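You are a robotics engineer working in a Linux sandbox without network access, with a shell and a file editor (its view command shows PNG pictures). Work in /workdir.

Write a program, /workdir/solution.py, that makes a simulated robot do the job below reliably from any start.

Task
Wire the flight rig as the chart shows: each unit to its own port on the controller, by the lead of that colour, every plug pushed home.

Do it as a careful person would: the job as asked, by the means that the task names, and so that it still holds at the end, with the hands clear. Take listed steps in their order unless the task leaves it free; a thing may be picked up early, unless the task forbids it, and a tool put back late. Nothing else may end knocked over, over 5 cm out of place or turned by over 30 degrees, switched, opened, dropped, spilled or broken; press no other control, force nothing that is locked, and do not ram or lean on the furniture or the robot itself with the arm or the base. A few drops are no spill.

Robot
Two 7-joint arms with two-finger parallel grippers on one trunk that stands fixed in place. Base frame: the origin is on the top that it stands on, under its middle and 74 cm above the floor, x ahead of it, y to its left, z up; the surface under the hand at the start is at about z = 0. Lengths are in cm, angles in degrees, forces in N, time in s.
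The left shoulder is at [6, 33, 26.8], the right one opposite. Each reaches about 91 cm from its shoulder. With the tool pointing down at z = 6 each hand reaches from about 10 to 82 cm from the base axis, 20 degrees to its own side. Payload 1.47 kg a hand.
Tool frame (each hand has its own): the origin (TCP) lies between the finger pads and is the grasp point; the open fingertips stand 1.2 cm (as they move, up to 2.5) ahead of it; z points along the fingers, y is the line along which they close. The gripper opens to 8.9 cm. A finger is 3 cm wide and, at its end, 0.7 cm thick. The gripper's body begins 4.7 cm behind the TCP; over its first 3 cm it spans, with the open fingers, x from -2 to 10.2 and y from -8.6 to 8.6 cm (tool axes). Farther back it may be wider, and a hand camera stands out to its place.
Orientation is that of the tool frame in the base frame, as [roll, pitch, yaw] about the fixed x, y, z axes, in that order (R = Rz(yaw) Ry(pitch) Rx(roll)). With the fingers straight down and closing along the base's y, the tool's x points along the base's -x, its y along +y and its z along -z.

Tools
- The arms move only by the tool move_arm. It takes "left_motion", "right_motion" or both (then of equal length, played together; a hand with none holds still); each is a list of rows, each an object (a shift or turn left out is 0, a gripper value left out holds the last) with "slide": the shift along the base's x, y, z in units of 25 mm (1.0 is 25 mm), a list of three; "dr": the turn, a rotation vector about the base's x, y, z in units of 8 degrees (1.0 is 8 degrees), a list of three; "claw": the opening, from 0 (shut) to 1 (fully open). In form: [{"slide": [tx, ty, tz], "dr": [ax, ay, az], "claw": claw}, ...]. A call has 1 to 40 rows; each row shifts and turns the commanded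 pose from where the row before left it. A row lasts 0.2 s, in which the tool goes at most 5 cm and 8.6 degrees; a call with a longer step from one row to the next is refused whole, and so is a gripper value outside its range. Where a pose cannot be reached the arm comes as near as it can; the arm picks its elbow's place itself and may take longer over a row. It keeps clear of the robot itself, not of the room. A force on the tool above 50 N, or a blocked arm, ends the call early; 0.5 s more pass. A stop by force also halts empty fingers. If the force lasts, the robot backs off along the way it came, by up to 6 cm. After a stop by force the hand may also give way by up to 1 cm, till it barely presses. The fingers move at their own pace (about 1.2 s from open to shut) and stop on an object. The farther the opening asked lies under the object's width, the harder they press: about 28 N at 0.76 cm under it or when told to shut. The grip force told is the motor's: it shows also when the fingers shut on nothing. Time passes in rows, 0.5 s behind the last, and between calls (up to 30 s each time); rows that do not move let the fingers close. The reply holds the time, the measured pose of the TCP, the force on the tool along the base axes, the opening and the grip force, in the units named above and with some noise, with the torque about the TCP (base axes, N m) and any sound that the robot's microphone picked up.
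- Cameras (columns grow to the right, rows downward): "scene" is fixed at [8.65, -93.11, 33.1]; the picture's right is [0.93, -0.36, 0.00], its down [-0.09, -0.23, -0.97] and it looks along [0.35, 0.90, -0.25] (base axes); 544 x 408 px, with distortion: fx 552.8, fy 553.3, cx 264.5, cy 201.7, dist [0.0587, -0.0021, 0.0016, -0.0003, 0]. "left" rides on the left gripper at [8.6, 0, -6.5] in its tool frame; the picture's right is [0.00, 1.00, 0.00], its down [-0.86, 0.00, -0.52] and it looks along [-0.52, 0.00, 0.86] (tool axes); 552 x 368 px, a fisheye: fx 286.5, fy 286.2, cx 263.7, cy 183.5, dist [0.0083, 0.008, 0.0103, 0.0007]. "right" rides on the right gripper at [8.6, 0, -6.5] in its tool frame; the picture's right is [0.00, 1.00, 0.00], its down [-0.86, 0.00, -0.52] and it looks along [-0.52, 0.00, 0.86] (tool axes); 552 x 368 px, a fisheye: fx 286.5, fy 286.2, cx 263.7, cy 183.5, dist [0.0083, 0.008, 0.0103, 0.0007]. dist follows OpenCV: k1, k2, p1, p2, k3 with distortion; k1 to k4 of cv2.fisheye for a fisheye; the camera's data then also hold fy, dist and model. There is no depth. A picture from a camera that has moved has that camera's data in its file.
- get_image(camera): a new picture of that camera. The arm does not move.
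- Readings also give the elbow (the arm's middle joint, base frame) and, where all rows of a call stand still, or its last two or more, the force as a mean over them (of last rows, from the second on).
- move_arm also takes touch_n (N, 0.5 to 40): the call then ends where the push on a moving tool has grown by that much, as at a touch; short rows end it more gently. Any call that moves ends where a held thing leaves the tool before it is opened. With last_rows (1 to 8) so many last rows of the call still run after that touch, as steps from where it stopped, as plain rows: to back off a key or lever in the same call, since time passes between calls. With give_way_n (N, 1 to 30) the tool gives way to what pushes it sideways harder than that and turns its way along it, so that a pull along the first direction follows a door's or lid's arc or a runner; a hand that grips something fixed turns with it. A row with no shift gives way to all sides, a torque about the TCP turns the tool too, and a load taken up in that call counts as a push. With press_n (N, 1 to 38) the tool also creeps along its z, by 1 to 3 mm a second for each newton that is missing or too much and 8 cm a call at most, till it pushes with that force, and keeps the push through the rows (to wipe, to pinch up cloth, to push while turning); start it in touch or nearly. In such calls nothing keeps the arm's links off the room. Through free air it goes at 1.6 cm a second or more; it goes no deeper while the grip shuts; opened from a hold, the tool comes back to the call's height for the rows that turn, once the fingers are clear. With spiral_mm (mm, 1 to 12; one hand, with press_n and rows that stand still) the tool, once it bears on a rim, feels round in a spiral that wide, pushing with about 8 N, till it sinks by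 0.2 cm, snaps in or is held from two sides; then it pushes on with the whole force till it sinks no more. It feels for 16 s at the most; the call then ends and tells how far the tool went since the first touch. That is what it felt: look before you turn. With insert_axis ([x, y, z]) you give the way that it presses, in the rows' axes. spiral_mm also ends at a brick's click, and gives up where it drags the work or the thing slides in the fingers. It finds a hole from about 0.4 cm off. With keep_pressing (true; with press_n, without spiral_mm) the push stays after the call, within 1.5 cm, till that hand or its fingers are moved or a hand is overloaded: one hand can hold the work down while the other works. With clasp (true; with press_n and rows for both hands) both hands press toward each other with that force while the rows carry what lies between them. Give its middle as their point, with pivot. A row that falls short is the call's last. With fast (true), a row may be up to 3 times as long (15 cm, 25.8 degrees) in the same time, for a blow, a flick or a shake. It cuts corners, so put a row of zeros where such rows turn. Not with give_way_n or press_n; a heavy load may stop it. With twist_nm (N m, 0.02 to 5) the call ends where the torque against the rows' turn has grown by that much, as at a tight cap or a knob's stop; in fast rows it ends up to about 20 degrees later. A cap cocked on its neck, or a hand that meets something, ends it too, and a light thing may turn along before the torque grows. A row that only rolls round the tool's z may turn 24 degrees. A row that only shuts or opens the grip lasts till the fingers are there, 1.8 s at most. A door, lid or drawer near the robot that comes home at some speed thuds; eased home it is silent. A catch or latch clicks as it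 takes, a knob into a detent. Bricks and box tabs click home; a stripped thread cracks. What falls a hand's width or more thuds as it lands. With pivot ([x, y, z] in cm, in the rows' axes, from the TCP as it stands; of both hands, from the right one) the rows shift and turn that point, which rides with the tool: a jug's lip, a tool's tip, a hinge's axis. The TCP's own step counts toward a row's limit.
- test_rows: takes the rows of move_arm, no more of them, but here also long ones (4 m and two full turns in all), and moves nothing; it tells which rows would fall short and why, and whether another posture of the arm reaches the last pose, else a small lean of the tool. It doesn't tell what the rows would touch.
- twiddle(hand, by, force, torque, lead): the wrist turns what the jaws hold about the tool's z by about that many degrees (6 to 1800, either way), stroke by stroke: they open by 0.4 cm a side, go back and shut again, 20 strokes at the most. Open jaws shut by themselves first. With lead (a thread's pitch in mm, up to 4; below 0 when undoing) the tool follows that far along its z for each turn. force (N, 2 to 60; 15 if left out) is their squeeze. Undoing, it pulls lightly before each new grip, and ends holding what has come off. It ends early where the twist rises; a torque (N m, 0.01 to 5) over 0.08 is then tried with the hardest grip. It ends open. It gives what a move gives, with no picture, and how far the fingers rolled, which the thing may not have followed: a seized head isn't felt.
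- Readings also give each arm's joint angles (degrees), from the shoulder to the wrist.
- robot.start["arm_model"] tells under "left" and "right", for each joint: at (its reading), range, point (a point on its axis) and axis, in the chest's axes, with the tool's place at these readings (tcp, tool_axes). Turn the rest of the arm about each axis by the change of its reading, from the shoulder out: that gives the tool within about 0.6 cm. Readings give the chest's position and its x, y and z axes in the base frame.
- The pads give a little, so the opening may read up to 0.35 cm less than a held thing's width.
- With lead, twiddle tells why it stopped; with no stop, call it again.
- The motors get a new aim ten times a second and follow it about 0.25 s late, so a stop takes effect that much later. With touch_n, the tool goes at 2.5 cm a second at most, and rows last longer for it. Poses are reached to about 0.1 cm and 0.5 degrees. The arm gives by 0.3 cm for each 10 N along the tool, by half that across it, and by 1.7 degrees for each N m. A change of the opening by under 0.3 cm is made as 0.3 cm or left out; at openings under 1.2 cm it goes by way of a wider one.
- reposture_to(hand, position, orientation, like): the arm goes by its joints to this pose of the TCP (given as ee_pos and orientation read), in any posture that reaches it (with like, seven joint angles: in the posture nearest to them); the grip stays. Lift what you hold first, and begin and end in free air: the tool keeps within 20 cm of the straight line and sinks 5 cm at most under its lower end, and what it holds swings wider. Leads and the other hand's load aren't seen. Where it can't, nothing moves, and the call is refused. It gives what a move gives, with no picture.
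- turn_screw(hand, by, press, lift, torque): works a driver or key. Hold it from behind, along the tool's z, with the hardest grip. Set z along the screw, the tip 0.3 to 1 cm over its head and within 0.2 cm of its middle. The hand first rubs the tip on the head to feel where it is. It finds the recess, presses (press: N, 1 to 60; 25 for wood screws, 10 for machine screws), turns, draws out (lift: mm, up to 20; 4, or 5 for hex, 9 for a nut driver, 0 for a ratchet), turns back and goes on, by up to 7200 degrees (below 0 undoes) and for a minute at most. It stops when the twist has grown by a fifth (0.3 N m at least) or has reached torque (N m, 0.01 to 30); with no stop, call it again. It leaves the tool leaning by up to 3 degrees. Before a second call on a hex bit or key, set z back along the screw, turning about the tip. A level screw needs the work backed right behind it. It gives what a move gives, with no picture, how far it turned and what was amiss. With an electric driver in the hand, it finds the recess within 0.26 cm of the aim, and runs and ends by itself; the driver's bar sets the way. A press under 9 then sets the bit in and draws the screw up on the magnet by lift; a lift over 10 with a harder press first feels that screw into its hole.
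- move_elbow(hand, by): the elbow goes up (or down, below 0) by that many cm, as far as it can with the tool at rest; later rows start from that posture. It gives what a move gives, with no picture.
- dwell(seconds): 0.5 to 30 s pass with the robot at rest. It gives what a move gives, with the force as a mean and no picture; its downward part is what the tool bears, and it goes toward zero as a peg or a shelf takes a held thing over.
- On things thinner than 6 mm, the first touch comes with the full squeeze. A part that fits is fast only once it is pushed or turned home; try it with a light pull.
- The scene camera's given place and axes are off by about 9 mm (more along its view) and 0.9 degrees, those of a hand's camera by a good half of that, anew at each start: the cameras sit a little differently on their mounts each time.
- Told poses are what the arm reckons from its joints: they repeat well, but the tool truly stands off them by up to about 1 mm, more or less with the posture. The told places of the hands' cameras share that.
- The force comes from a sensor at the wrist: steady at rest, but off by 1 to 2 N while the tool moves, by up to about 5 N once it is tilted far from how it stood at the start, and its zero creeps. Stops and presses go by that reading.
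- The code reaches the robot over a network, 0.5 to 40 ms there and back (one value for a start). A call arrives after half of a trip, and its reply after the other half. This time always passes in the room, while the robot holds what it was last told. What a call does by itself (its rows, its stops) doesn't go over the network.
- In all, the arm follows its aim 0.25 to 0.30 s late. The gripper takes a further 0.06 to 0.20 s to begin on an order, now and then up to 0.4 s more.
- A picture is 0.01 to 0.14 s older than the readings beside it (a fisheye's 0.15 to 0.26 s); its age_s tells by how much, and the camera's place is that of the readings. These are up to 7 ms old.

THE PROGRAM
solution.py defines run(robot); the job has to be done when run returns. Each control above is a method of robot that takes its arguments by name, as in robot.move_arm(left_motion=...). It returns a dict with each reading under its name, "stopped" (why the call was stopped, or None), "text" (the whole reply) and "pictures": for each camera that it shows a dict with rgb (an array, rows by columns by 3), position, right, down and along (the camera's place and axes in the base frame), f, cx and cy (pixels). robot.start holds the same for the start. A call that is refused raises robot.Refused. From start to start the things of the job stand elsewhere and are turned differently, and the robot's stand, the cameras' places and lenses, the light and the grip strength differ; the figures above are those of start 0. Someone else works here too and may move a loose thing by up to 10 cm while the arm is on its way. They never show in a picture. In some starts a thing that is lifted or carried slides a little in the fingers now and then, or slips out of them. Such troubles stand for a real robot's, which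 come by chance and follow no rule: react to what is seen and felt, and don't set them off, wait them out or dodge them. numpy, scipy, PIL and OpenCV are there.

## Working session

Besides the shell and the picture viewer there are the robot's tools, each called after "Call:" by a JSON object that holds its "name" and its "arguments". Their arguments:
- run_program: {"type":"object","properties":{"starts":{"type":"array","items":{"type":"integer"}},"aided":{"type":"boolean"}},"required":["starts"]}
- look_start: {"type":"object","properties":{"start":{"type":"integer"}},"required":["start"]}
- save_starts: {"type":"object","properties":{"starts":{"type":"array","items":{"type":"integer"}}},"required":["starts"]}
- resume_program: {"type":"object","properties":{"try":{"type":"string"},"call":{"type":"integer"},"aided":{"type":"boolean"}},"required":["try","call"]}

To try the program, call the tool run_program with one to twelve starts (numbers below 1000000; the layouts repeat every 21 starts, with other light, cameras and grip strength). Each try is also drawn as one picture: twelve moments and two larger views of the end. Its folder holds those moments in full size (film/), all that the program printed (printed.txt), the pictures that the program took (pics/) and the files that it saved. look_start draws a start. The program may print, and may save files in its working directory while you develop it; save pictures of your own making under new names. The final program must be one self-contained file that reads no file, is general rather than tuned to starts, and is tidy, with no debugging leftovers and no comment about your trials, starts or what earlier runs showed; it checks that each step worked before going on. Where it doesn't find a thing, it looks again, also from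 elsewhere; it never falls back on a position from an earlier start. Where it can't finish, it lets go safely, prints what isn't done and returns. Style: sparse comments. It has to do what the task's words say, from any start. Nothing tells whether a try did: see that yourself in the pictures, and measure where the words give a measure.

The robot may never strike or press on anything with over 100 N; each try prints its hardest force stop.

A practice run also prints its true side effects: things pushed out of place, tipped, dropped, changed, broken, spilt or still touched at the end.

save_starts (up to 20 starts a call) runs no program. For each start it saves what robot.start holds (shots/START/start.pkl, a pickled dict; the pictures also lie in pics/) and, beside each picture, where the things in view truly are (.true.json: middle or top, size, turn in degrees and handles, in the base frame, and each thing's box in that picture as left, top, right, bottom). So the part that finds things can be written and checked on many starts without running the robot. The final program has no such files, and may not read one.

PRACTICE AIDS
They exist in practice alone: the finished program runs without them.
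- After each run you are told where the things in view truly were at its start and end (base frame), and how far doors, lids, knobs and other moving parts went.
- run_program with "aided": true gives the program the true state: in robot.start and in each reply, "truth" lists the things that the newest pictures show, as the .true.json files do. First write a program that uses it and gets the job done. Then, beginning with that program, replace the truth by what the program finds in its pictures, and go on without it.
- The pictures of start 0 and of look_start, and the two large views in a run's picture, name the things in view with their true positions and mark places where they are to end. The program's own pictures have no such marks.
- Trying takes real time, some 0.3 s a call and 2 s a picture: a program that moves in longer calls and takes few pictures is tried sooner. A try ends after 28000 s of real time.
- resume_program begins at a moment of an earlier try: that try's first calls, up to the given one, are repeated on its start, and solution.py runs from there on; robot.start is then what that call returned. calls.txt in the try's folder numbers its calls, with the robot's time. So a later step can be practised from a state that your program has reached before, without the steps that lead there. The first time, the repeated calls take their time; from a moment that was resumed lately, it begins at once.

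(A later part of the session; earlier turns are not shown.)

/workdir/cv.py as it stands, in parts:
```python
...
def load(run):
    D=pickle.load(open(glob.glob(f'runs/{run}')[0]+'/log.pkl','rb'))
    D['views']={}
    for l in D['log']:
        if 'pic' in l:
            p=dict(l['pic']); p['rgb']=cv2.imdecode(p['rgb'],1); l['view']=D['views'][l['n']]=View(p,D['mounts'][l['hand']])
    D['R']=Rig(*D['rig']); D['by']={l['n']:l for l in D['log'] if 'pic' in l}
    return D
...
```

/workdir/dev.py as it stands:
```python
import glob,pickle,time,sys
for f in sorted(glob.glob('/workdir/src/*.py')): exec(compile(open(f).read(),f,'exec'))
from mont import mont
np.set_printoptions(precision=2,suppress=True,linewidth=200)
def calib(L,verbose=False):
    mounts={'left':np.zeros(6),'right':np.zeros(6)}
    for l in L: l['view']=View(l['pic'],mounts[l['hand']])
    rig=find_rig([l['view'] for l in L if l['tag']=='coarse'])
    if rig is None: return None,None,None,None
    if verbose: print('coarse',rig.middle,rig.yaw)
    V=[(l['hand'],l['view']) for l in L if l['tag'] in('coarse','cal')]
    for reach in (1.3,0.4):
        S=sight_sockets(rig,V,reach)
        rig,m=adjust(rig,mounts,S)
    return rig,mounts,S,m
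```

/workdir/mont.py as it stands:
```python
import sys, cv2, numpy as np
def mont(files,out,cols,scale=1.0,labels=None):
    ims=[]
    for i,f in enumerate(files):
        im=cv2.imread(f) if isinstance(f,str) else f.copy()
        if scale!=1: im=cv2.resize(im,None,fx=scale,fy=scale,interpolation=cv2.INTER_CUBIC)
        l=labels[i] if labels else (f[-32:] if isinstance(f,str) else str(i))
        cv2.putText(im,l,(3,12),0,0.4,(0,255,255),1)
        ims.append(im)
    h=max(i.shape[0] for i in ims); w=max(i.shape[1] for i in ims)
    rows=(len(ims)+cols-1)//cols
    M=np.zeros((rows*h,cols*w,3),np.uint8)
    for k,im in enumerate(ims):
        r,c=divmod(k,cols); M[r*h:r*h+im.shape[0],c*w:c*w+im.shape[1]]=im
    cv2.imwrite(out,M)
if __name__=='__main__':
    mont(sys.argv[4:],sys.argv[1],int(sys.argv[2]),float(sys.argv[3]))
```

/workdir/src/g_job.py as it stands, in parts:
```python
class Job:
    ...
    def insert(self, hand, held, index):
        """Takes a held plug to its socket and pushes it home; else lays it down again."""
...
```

View /workdir/runs/021_start76/film.png

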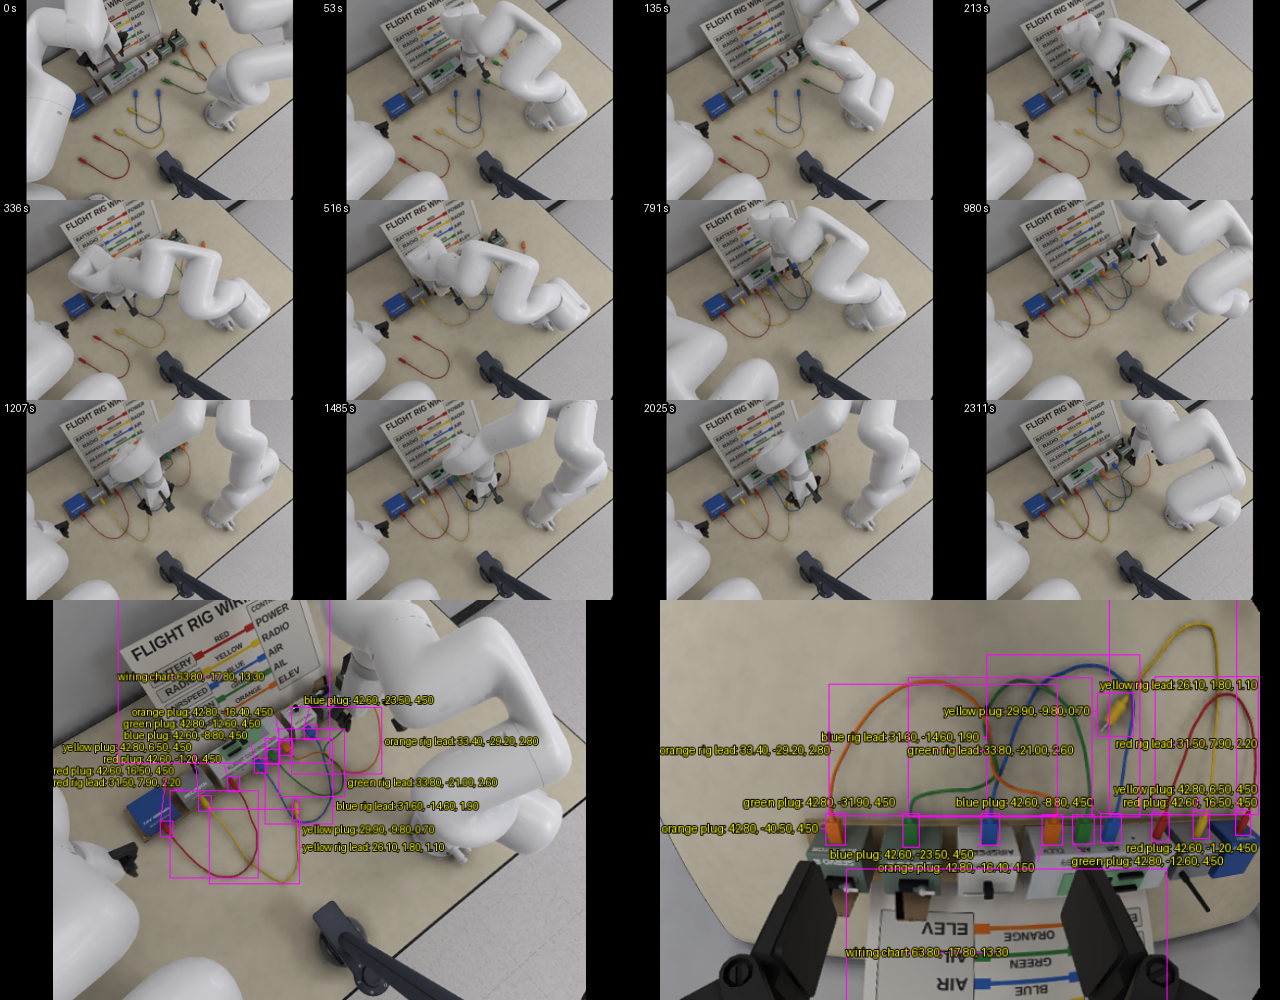

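```bash
cd /workdir && head -8 runs/021_start76/trace.txt | cut -c1-260; cat kin.py; python3 - <<'EOF'
import pickle,glob,numpy as np
np.set_printoptions(precision=0,suppress=True,linewidth=200)
for n in range(0,40,1):
    s=pickle.load(open(f'/workdir/shots/{n}/start.pkl','rb'))
    if n in(0,1,2,3,13,21,22,34): print(n,*[np.array(s[k]) for k in('left_ee_pos','left_joint angles','left_elbow','right_ee_pos','right_joint angles','right_elbow')])
print(s['arm_model']['left']['range'])
EOF
grep -l "blocked" runs/0[12]*/trace.txt
```

```text
[c2 p0] STOP stopped (left hand): the arm was blocked (forearm on something outside); the commanded pos
[c3 p0] STOP stopped (left hand): the arm was blocked (forearm on something outside); the commanded pos
[c4 p0] STOP stopped (left hand): the arm was blocked; the commanded pose is now the measured one
[c7 p0] STOP stopped in row 2 (left hand): the arm was blocked (forearm on something outside); the comm (array([46.91, 23.74, 29.49]), [-0.2, 0.1, 0.1])
[c9 p1] STOP stopped in row 2 (left hand): the arm was blocked (forearm on something outside); the comm (array([46.52, 24.19, 29.06]), [0.1, 0.0, 0.2])
[c63 p18] rig [44.   -8.7   4.48] 0.12 [ 25.32  15.3    7.6    3.8   -0.    -3.8   -7.6  -14.69 -23.19 -31.69] 0.34 94
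[c67 p19] chart ['red', 'yellow', 'blue', 'green', 'orange']
[c77 p23] order ['aileron', 'airspeed', 'AIL', 'AIR', 'receiver', 'RADIO', 'POWER', 'battery', 'ELEV', 'elevator'] [0.   0.   0.28 0.   0.   0.   0.   0.   0.   0.  ]
from dev import *
S=pickle.load(open('shots/0/start.pkl','rb'))
CH=np.array(S['chest position'])
def fk(h,q):
    m=S['arm_model'][h]; R=np.eye(3); t=np.zeros(3); pts=[]
    for a,p,ax,v in zip(m['at'],m['point'],m['axis'],q):
        pts.append(R@p+t+CH)
        r=Rotation.from_rotvec(np.array(ax)/np.linalg.norm(ax)*(v-a),degrees=True).as_matrix()
        t=R@(p-r@p)+t; R=R@r
    return R@m['tcp']+t+CH,R@np.array(m['tool_axes']).T,np.array(pts)
def swivel(h,P):
    s,e,w=P[1],P[3],P[4]; u=(w-s)/np.linalg.norm(w-s); up=UP-u*u[2]; up/=np.linalg.norm(up); l=np.cross(up,u)
    return np.degrees(np.arctan2((e-s)@l,(e-s)@up))*(1 if h=='left' else -1)
def ik(h,p,R,sw,q0):
    def f(q):
        a,b,P=fk(h,q); return np.r_[a-p,Rotation.from_matrix(b@R.T).as_rotvec(degrees=True)*.3,0.2*(swivel(h,P)-sw)]
    r=least_squares(f,q0); return r.x,np.abs(r.fun).max()
if __name__=='__main__':
    for q in ([-99,-22,84,126,-158,-66,-28],[77,-37,-44,122,-25,86,-139]):
        a,b,P=fk('right',q); print(a,P[3],P[4],swivel('right',P))
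    for name,sw,q0 in (('normal',15,[40,-25,-20,140,-10,65,-150]),('flip-in',-20,[-99,-22,84,126,-158,-66,-28]),('flip-out',20,[90,-22,-84,126,158,-66,0])):
        print(name)
        for p in ((33,35,13),(42,52,2.7),(46,38,2.7),(42,26,6.5),(23,26,2.7),(22,8,2.7),(42,8,6.5),(42,0,6.5),(42,-8,6.5),(30,-5,2.7),(30,36,26)):
            q,e=ik('left',np.array(p),tool(),sw,q0); P=fk('left',q)[2]
            print('  ',p,np.round(q).astype(int),f'{e:.1f}','elbow',P[3].round(),'wrist',P[4].round())
0 [44. 15. 29.] [  40.  -12.  -13.  119.   -3.   73. -152.] [ 6. 35. 57.] [ 40. -23.  33.] [  77.  -37.  -44.  122.  -25.   86. -139.] [  6. -48.  52.]
1 [37. 14. 38.] [  60.  -24.  -21.  113.   -8.   89. -140.] [ 4. 40. 56.] [ 40. -24.  30.] [  76.  -40.  -45.  128.  -27.   83. -138.] [  6. -49.  52.]
2 [37. 11. 35.] [  51.  -19.  -13.  116.   -4.   83. -141.] [ 4. 38. 56.] [ 43. -16.  28.] [  83.  -22.  -51.  122.  -18.   73. -140.] [  9. -41.  55.]
3 [42. 19. 29.] [  39.  -18.  -15.  124.   -5.   73. -154.] [ 4. 37. 56.] [ 36. -16.  33.] [  60.  -28.  -23.  124.  -11.   82. -139.] [  3. -42.  55.]
13 [46.  3. 26.] [  25.    5.   12.  107.   -1.   69. -143.] [12. 29. 56.] [ 38. -33.  29.] [  63.  -49.  -44.  134.  -32.   86. -147.] [  0. -52.  49.]
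21 [38. 11. 32.] [  50.  -19.  -13.  120.   -4.   78. -141.] [ 4. 37. 56.] [ 40. -23.  31.] [  77.  -38.  -45.  125.  -26.   84. -138.] [  6. -48.  52.]
22 [38. 11. 33.] [  50.  -19.  -13.  118.   -4.   80. -141.] [ 4. 37. 56.] [ 36. -16.  36.] [  64.  -30.  -25.  120.  -12.   88. -138.] [  3. -43.  55.]
34 [32.  4. 39.] [  40.  -16.    7.  107.    2.   88. -133.] [ 3. 34. 56.] [ 45. -45.  28.] [-68. -20.  45. 122.  14.  72. 151.] [  7. -26.  56.]
[[-175.0, 175.0], [-116.0, 118.0], [-175.0, 175.0], [-3.0, 181.0], [-175.0, 175.0], [-95.0, 178.0], [-175.0, 175.0]]
runs/021_start76/trace.txt
```

Call:
{"name": "save_starts", "arguments": {"starts": [55,76,97,118]}}

```text
shots/55: start.pkl, pics/000_scene.true.json, pics/000_right.true.json, pics/000_left.true.json
shots/76: start.pkl, pics/000_scene.true.json, pics/000_right.true.json, pics/000_left.true.json
shots/97: start.pkl, pics/000_scene.true.json, pics/000_right.true.json, pics/000_left.true.json
shots/118: start.pkl, pics/000_scene.true.json, pics/000_right.true.json, pics/000_left.true.json
```

```bash
cd /workdir && python3 - <<'EOF'
import pickle,glob,numpy as np
np.set_printoptions(precision=0,suppress=True,linewidth=200)
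for n in [13,34,55,76,97,118]:
    s=pickle.load(open(f'/workdir/shots/{n}/start.pkl','rb'))
    print(n,*[np.array(s[k]) for k in('left_ee_pos','left_joint angles','left_elbow','right_ee_pos','right_joint angles','right_elbow')])
A=[pickle.load(open(f'/workdir/shots/{n}/start.pkl','rb')) for n in range(40)]
for h in('left','right'):
    Q=np.array([s[h+'_joint angles'] for s in A]); P=np.array([s[h+'_ee_pos'] for s in A]); print(h,P.min(0),P.max(0),Q.min(0),Q.max(0)); print(np.sort(Q[:,0]))
EOF
ls runs/021_start76/film | head -3; python3 - <<'EOF'
import sys; sys.path.insert(0,'/workdir')
from mont import mont
import cv2
mont([cv2.imread(f'/workdir/shots/{n}/pics/000_scene.png') for n in (76,55,0,1,2,3)],'/workdir/v/a.png',3,0.75,['76','55','0','1','2','3'])
EOF
```

```text
13 [46.  3. 26.] [  25.    5.   12.  107.   -1.   69. -143.] [12. 29. 56.] [ 38. -33.  29.] [  63.  -49.  -44.  134.  -32.   86. -147.] [  0. -52.  49.]
34 [32.  4. 39.] [  40.  -16.    7.  107.    2.   88. -133.] [ 3. 34. 56.] [ 45. -45.  28.] [-68. -20.  45. 122.  14.  72. 151.] [  7. -26.  56.]
55 [46. -3. 29.] [  35.   12.    8.   92.   -2.   77. -138.] [15. 26. 54.] [ 42. -34.  30.] [  62.  -38.  -48.  126.  -28.   83. -155.] [  2. -48.  52.]
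76 [39. -2. 38.] [  42.    1.    5.   91.   -0.   88. -133.] [10. 29. 56.] [ 42. -48.  28.] [-67. -21.  38. 125.  14.  73. 145.] [  6. -25.  56.]
97 [32.  3. 39.] [  41.  -15.    7.  106.    2.   88. -132.] [ 4. 34. 56.] [ 37. -43.  31.] [-52. -35.  25. 131.  14.  82. 147.] [ -0. -22.  54.]
118 [46.  2. 31.] [  24.    5.   14.   97.   -1.   78. -142.] [13. 29. 56.] [ 41. -47.  31.] [-65. -25.  35. 122.  14.  79. 145.] [  5. -24.  55.]
left [32. -1. 26.] [47. 40. 39.] [ -75.  -34.  -46.   90.  -23.   69. -154.] [ 74.   9.  54. 128.  20.  90. 152.]
[-75.  25.  31.  32.  37.  39.  39.  39.  39.  39.  40.  40.  40.  47.  48.  49.  49.  50.  50.  50.  50.  50.  51.  53.  53.  57.  60.  61.  61.  61.  61.  61.  61.  61.  61.  61.  61.  61.  62.
  74.]
right [ 34. -45.  28.] [46. -3. 38.] [ -68.  -54.  -53.   86.  -34.   72. -149.] [ 89.   6.  45. 134.  19. 101. 151.]
[-68. -54.  25.  26.  54.  54.  57.  59.  60.  60.  62.  62.  63.  63.  63.  63.  63.  63.  63.  64.  64.  64.  64.  65.  70.  74.  76.  76.  76.  77.  77.  77.  77.  79.  80.  82.  82.  83.  83.
  89.]
00_0s.png
01_53s.png
02_135s.png
```

View /workdir/v/a.png

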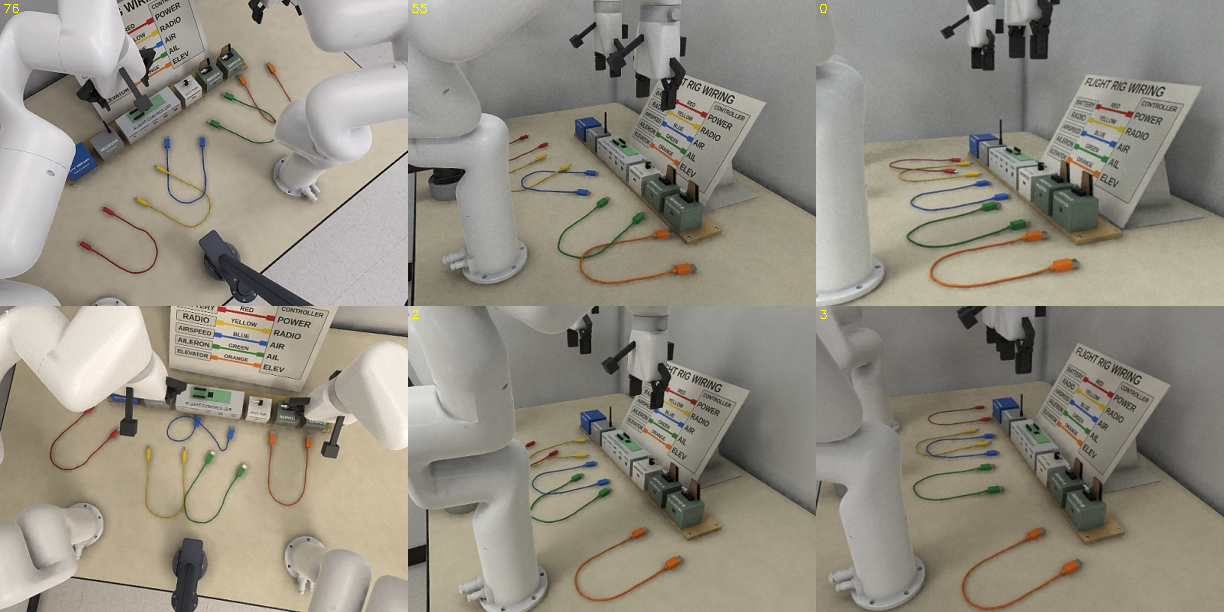

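```bash
cd /workdir; ls; wc -l src/*.py; cat mk.sh; cat src/a_head.py src/b_view.py
```

```text
big.py
cv.py
cv2_.py
dev.py
e1.py
e2.py
e3.py
e4.py
e5.py
e6.py
exp_drop.py
exp_flip.py
explib.py
geo.py
harness.py
kin.py
mk.sh
mkres.py
mont.py
pics
pv.py
runs
shots
solution.py
src
src_v1
src_v2
src_v3
start0
t1.py
t10.py
t11.py
t12.py
t13.py
t14.py
t15.py
t16.py
t17.py
t2.py
t3.py
t4.py
t5.py
t6.py
t7.py
t8.py
t9.py
tr.py
tv.sh
v
   82 src/a_head.py
   88 src/b_view.py
  178 src/c_rig.py
  163 src/d_plug.py
  223 src/e_cords.py
   80 src/e_order.py
  116 src/f_hand.py
  397 src/g_job.py
 1327 total
#!/bin/bash
cd /workdir && cat src/*.py harness.py > solution.py && python3 -c "import ast;ast.parse(open('solution.py').read())" && (python3 -m pyflakes solution.py 2>/dev/null; true)
"""Wires the flight rig: finds the sockets and the plugs with the hand cameras and pushes each plug home.

Lengths are in cm, angles in degrees, forces in N.
"""
from collections import Counter, namedtuple
from functools import cached_property, lru_cache

import cv2
import numpy as np
from scipy import ndimage
from scipy.optimize import least_squares
from scipy.spatial.transform import Rotation

UP = np.array([0.0, 0.0, 1.0])
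TOOL_DOWN = np.diag([-1.0, 1.0, -1.0])
CAMERA_AT = np.array([8.6, 0.0, -6.5])
FULL_OPENING = 8.9
FINGERTIPS = 2.54  # ahead of the TCP, with the fingers nearly shut
GRIP_BACK = 1.9  # from the front of a plug's body to the TCP
TRAVEL_HEIGHT, CARRY_HEIGHT, HOVER_HEIGHT = 12.0, 8.8, 8.3
NEAREST = 20.0  # the least x at which the hands have room to work
# Wrist over, elbow a little inward: the last joint stays mid-range and the elbow keeps off the walls.
POSTURE = [118.0, 25.0, -127.0, 127.0, -158.0, -71.0, -16.0]

HUES = {"red": -1.0, "orange": 24.0, "yellow": 50.0, "green": 135.0, "blue": 222.0}

Kind = namedtuple("Kind", "round width height tip tip_width tip_height")
BARREL = Kind(True, 1.3, 1.3, 0.9, 0.55, 0.55)
JACK = Kind(True, 1.3, 1.3, 1.4, 0.35, 0.35)
FLAT = Kind(False, 1.7, 1.1, 0.9, 1.2, 0.45)
BLOCK = Kind(False, 1.6, 1.3, 1.3, 1.17, 0.8)
BODY = 2.8
RELIEF = 0.9
RELIEF_RADIUS = 0.31
CORD_RADIUS = 0.19
CORD_LENGTH = 38.5

# Sockets from left to right: name, row of the chart, kind, rough offset from the controller's middle.
Socket = namedtuple("Socket", "name row kind offset")
SOCKETS = [
    Socket("battery", 0, BARREL, 25.35), Socket("receiver", 1, JACK, 15.3),
    Socket("POWER", 0, BARREL, 7.6), Socket("RADIO", 1, JACK, 3.8), Socket("AIR", 2, FLAT, 0.0),
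    Socket("AIL", 3, BLOCK, -3.8), Socket("ELEV", 4, BLOCK, -7.6),
    Socket("airspeed", 2, FLAT, -14.7), Socket("aileron", 3, BLOCK, -23.2), Socket("elevator", 4, BLOCK, -31.7),
]
SOCKET_HEIGHT = 4.5
BOARD_TOP, BOARD_LIP, BOARD_END, UNIT_TOP = 1.2, 0.4, 5.7, 7.5
CHART_DEPTH = 13.0
SEATED_WITHIN = 0.25
MOST_ROUNDS = 45


class Setback(Exception):
    """A step that didn't work."""


def heading(yaw):
    return np.array([np.cos(np.radians(yaw)), np.sin(np.radians(yaw)), 0.0])


def frame(yaw=0.0, pitch=0.0, roll=0.0):
    """Axes ahead, left and up; a positive pitch raises the first."""
    return Rotation.from_euler("ZYX", [yaw, -pitch, roll], degrees=True).as_matrix()


def tool(yaw=0.0, tilt=0.0, roll=0.0):
    return frame(yaw, tilt, roll) @ TOOL_DOWN


def wrap(angle):
    return (angle + 180.0) % 360.0 - 180.0


def bearing(direction):
    return np.degrees(np.arctan2(direction[1], direction[0]))


def level(point, z):
    """The point at another height."""
    return np.array([point[0], point[1], z], float)


class View:
    """A fisheye picture; mount is the correction (shift, turn) of its camera, in the camera's axes."""

    def __init__(self, picture, mount):
        self.rgb = picture["rgb"]
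        self.mount = mount
        self.focal = np.array([picture["f"], picture["fy"]], float)
        self.centre = np.array([picture["cx"], picture["cy"]], float)
        self.dist = np.array(picture["dist"], float)
        self.told_at = np.array(picture["position"], float)
        u, _, vt = np.linalg.svd(np.array([picture["right"], picture["down"], picture["along"]], float).T)
        self.told_axes = u @ vt

    def pose(self, mount=None):
        mount = self.mount if mount is None else mount
        return self.told_at + self.told_axes @ mount[:3], self.told_axes @ Rotation.from_rotvec(mount[3:]).as_matrix()

    def _stretch(self, angle):
        k, a = self.dist, angle * angle
        return 1 + a * (k[0] + a * (k[1] + a * (k[2] + a * k[3])))

    def project(self, points, mount=None):
        at, axes = self.pose(mount)
        q = (np.asarray(points) - at) @ axes
        r = np.hypot(q[..., 0], q[..., 1]) + 1e-9
        angle = np.arctan2(r, q[..., 2])
        return q[..., :2] * (angle * self._stretch(angle) / r)[..., None] * self.focal + self.centre

    def rays(self, pixels):
        xy = (np.asarray(pixels, float) - self.centre) / self.focal
        r = np.linalg.norm(xy, axis=-1) + 1e-9
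        angle = r
        for _ in range(8):
            angle = r / self._stretch(angle)
        return np.concatenate([xy * (np.sin(angle) / r)[..., None], np.cos(angle)[..., None]], -1) @ self.pose()[1].T

    def on_level(self, pixels, z):
        at, rays = self.pose()[0], self.rays(pixels)
        return at + rays * ((z - at[2]) / np.minimum(rays[..., 2], -1e-3))[..., None]

    def shows(self, pixels, margin=2):
        h, w = self.rgb.shape[:2]
        u, v = pixels[..., 0], pixels[..., 1]
        return (u >= margin) & (u <= w - 1 - margin) & (v >= margin) & (v <= h - 1 - margin)

    def sample(self, image, points):
        pixels = self.project(points).astype(np.float32)
        return cv2.remap(image, pixels[..., 0], pixels[..., 1], cv2.INTER_LINEAR), self.shows(pixels)

    @cached_property
    def hsv(self):
        """Hue, saturation and value, with the table taken for white."""
        rgb = cv2.GaussianBlur(self.rgb.astype(np.float32), (0, 0), 0.6)
        upper = rgb[:len(rgb) // 2:3, ::3].reshape(-1, 3)
        light = upper.max(axis=1)
        table = np.median(upper[(np.ptp(upper, axis=1) < 0.45 * light) & (light >= np.percentile(light, 30))], axis=0)
        return cv2.split(cv2.cvtColor(rgb / table, cv2.COLOR_RGB2HSV))

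    @cached_property
    def fingers(self):
        """The pixels that the black fingers take up."""
        _, saturation, value = self.hsv
        dark = ndimage.binary_opening((value < 0.4) & (saturation * value < 0.1), iterations=3)
        return ndimage.binary_dilation(dark, iterations=5)

    @cached_property
    def cover(self):
        """For each lead's colour, the share of every pixel that it covers."""
        hue, saturation, value = self.hsv
        off = np.abs(wrap(hue - np.array(list(HUES.values()), np.float32)[:, None, None]))
        vivid = (saturation > 0.42) & (saturation * value > 0.07) & (off.min(axis=0) < 25)
        vivid = cv2.morphologyEx(vivid.astype(np.uint8), cv2.MORPH_OPEN, np.ones((2, 2), np.uint8)) > 0
        nearest, window, cover = off.argmin(axis=0), np.ones((5, 5), np.uint8), {}
        for n, colour in enumerate(HUES):
            core = vivid & (nearest == n)
            tint = saturation * value * np.cos(np.radians(np.minimum(off[n], 90))) * (core | ~vivid)
            high, low = cv2.dilate(tint * core, window), cv2.erode(tint, window)
            share = np.clip((tint - low) / np.maximum(high - low, 0.03), 0, 1) * (high > 0)
            cover[colour] = np.maximum(share, cv2.erode(core.astype(np.uint8), window[:3, :3])).astype(np.float32)
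        return cover


def grid(origin, across, down, half_width, half_height, step):
    a = np.arange(-round(half_width / step), round(half_width / step) + 1) * step
    b = np.arange(-round(half_height / step), round(half_height / step) + 1) * step
    return origin + a[None, :, None] * across + b[:, None, None] * down
```

```bash
cd /workdir; cat src/f_hand.py; cat kin.py
```

```text
class Hand:
    """One arm with its gripper and camera; readings is the newest reply, shared by both hands."""

    def __init__(self, robot, name, readings):
        self.robot, self.name, self.readings = robot, name, readings
        self.side = 1 if name == "left" else -1
        self.mount = np.zeros(6)
        self.rest = np.array([31.0, 28.0 * self.side, 25.0])
        self.heard_pop = False

    def read(self, what):
        return np.array(self.readings["%s_%s" % (self.name, what)], float)

    @property
    def at(self):
        return self.read("ee_pos")

    @property
    def axes(self):
        return Rotation.from_euler("xyz", self.read("orientation"), degrees=True).as_matrix()

    def heard(self, *sounds):
        return any(sound in line for line in self.readings["text"].splitlines() if line.startswith("heard")
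                   for sound in sounds)

    def look(self):
        return View(self.robot.get_image(camera=self.name)["pictures"][self.name], self.mount)

    def turn_to(self, axes):
        return Rotation.from_matrix(axes @ self.axes.T).as_rotvec(degrees=True)

    def play(self, shift=(0, 0, 0), turn=(0, 0, 0), rows=1, still=2, opening=None, **options):
        """One call of even rows and then still ones; whether it ran to its end."""
        row = {"slide": (np.array(shift) / rows / 2.5).tolist(), "dr": (np.array(turn) / rows / 8.0).tolist()}
        if opening is not None:
            row["claw"] = float(np.clip(opening / FULL_OPENING, 0, 1))
        motion = [row] * rows + [{"slide": [0, 0, 0]}] * still
        self.readings.update(self.robot.move_arm(**{self.name + "_motion": motion}, **options))
        self.heard_pop |= self.heard("pop")
        return not self.readings["stopped"]

    def reach(self, at, axes=None, speed=11.0, within=0.4, **options):
        """Goes in a straight line; whether it got there."""
        axes = self.axes if axes is None else axes
        for _ in range(5):
            shift, turn = at - self.at, self.turn_to(axes)
            rows = max(1, int(np.ceil(max(np.linalg.norm(shift) / (0.2 * speed), np.linalg.norm(turn) / 5.0))))
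            share = min(1.0, 36 / rows)
            if not self.play(shift * share, turn * share, min(rows, 36), **options):
                return False
            if np.abs(at - self.at).max() < within and np.linalg.norm(self.turn_to(axes)) < 0.3 + 5 * within:
                return True
        return np.abs(at - self.at).max() < 3 * within and np.linalg.norm(self.turn_to(axes)) < 2.0

    def go(self, at, axes=None, **options):
        if not self.reach(at, axes, **options):
            raise Setback("the %s hand didn't get there: %s" % (self.name, self.readings["stopped"] or "out of reach"))

    def set_fingers(self, opening):
        change = abs(opening - self.read("width"))
        self.play(opening=opening, still=3 + int(change / 1.4))

    def rise(self):
        if self.at[2] < TRAVEL_HEIGHT - 1:
            self.reach(level(self.at, TRAVEL_HEIGHT), speed=6.0)

    def let_go(self, back=0.0):
        """Opens the fingers a little, backs off by so much and lifts them, opening further if they catch."""
        for room in (0.9, 1.0, 1.5):
            self.set_fingers(self.read("width") + room)
            if back:
                self.play(back * self.axes[:, 0], rows=2)
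            clear = self.at - (HOVER_HEIGHT + 0.7 - self.at[2]) * self.axes[:, 2]
            if self.at[2] > HOVER_HEIGHT or self.reach(clear, speed=2.5, touch_n=5):
                break
            back = 0.5
        self.rise()

    def enter(self, entry, grip):
        """Comes down at the entry and goes on to the grip, gently."""
        axes = tool(grip.yaw)
        self.go(level(entry.at, HOVER_HEIGHT), axes, speed=5.0, within=0.1, opening=entry.opening)
        self.set_fingers(entry.opening)
        self.reach(entry.at, axes, speed=2.5, within=0.07, touch_n=4)
        if entry is not grip and self.at[2] < entry.at[2] + 0.4:
            self.reach(level(grip.at, max(entry.at[2], self.at[2])), axes, speed=1.5, within=0.1, touch_n=6)
            self.set_fingers(grip.opening)
            self.reach(grip.at, axes, speed=2.0, within=0.07, touch_n=4)
        if np.linalg.norm((self.at - grip.at)[:2]) > 0.3 or self.at[2] > max(grip.at[2] + 0.15, FINGERTIPS + 0.52):
            raise Setback("something is in the way of the %s hand's fingers" % self.name)

    def travel(self, at, axes, **options):
        """Goes there over the top of the rig; whether it got there."""
        self.rise()
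        if at[2] < TRAVEL_HEIGHT - 1:
            return self.reach(level(at, TRAVEL_HEIGHT), axes, **options) and self.reach(at, axes, speed=5.0)
        return self.reach(at, axes, **options)

    def look_from(self, at, axes):
        self.travel(np.array(at, float), axes, opening=FULL_OPENING, within=1.0)
        return self.look()

    def park(self):
        """Goes out of the other hand's way, and back into its working posture."""
        if np.linalg.norm(self.at - self.rest) > 1.5:
            self.travel(self.rest, tool(), within=1.0)
        for lower in (0.0, 3.0, 6.0):
            if np.abs(self.read("joint angles") - POSTURE).max() < 30:
                break
            try:
                self.readings.update(self.robot.reposture_to(
                    hand=self.name, position=(self.rest - lower * UP).tolist(), orientation=[180, 0, 180], like=POSTURE))
            except self.robot.Refused:
                continue
from dev import *
S=pickle.load(open('shots/0/start.pkl','rb'))
CH=np.array(S['chest position'])
def fk(h,q):
    m=S['arm_model'][h]; R=np.eye(3); t=np.zeros(3); pts=[]
    for a,p,ax,v in zip(m['at'],m['point'],m['axis'],q):
        pts.append(R@p+t+CH)
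        r=Rotation.from_rotvec(np.array(ax)/np.linalg.norm(ax)*(v-a),degrees=True).as_matrix()
        t=R@(p-r@p)+t; R=R@r
    return R@m['tcp']+t+CH,R@np.array(m['tool_axes']).T,np.array(pts)
def swivel(h,P):
    s,e,w=P[1],P[3],P[4]; u=(w-s)/np.linalg.norm(w-s); up=UP-u*u[2]; up/=np.linalg.norm(up); l=np.cross(up,u)
    return np.degrees(np.arctan2((e-s)@l,(e-s)@up))*(1 if h=='left' else -1)
def ik(h,p,R,sw,q0):
    def f(q):
        a,b,P=fk(h,q); return np.r_[a-p,Rotation.from_matrix(b@R.T).as_rotvec(degrees=True)*.3,0.2*(swivel(h,P)-sw)]
    r=least_squares(f,q0); return r.x,np.abs(r.fun).max()
if __name__=='__main__':
    for q in ([-99,-22,84,126,-158,-66,-28],[77,-37,-44,122,-25,86,-139]):
        a,b,P=fk('right',q); print(a,P[3],P[4],swivel('right',P))
    for name,sw,q0 in (('normal',15,[40,-25,-20,140,-10,65,-150]),('flip-in',-20,[-99,-22,84,126,-158,-66,-28]),('flip-out',20,[90,-22,-84,126,158,-66,0])):
        print(name)
        for p in ((33,35,13),(42,52,2.7),(46,38,2.7),(42,26,6.5),(23,26,2.7),(22,8,2.7),(42,8,6.5),(42,0,6.5),(42,-8,6.5),(30,-5,2.7),(30,36,26)):
            q,e=ik('left',np.array(p),tool(),sw,q0); P=fk('left',q)[2]
            print('  ',p,np.round(q).astype(int),f'{e:.1f}','elbow',P[3].round(),'wrist',P[4].round())
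```

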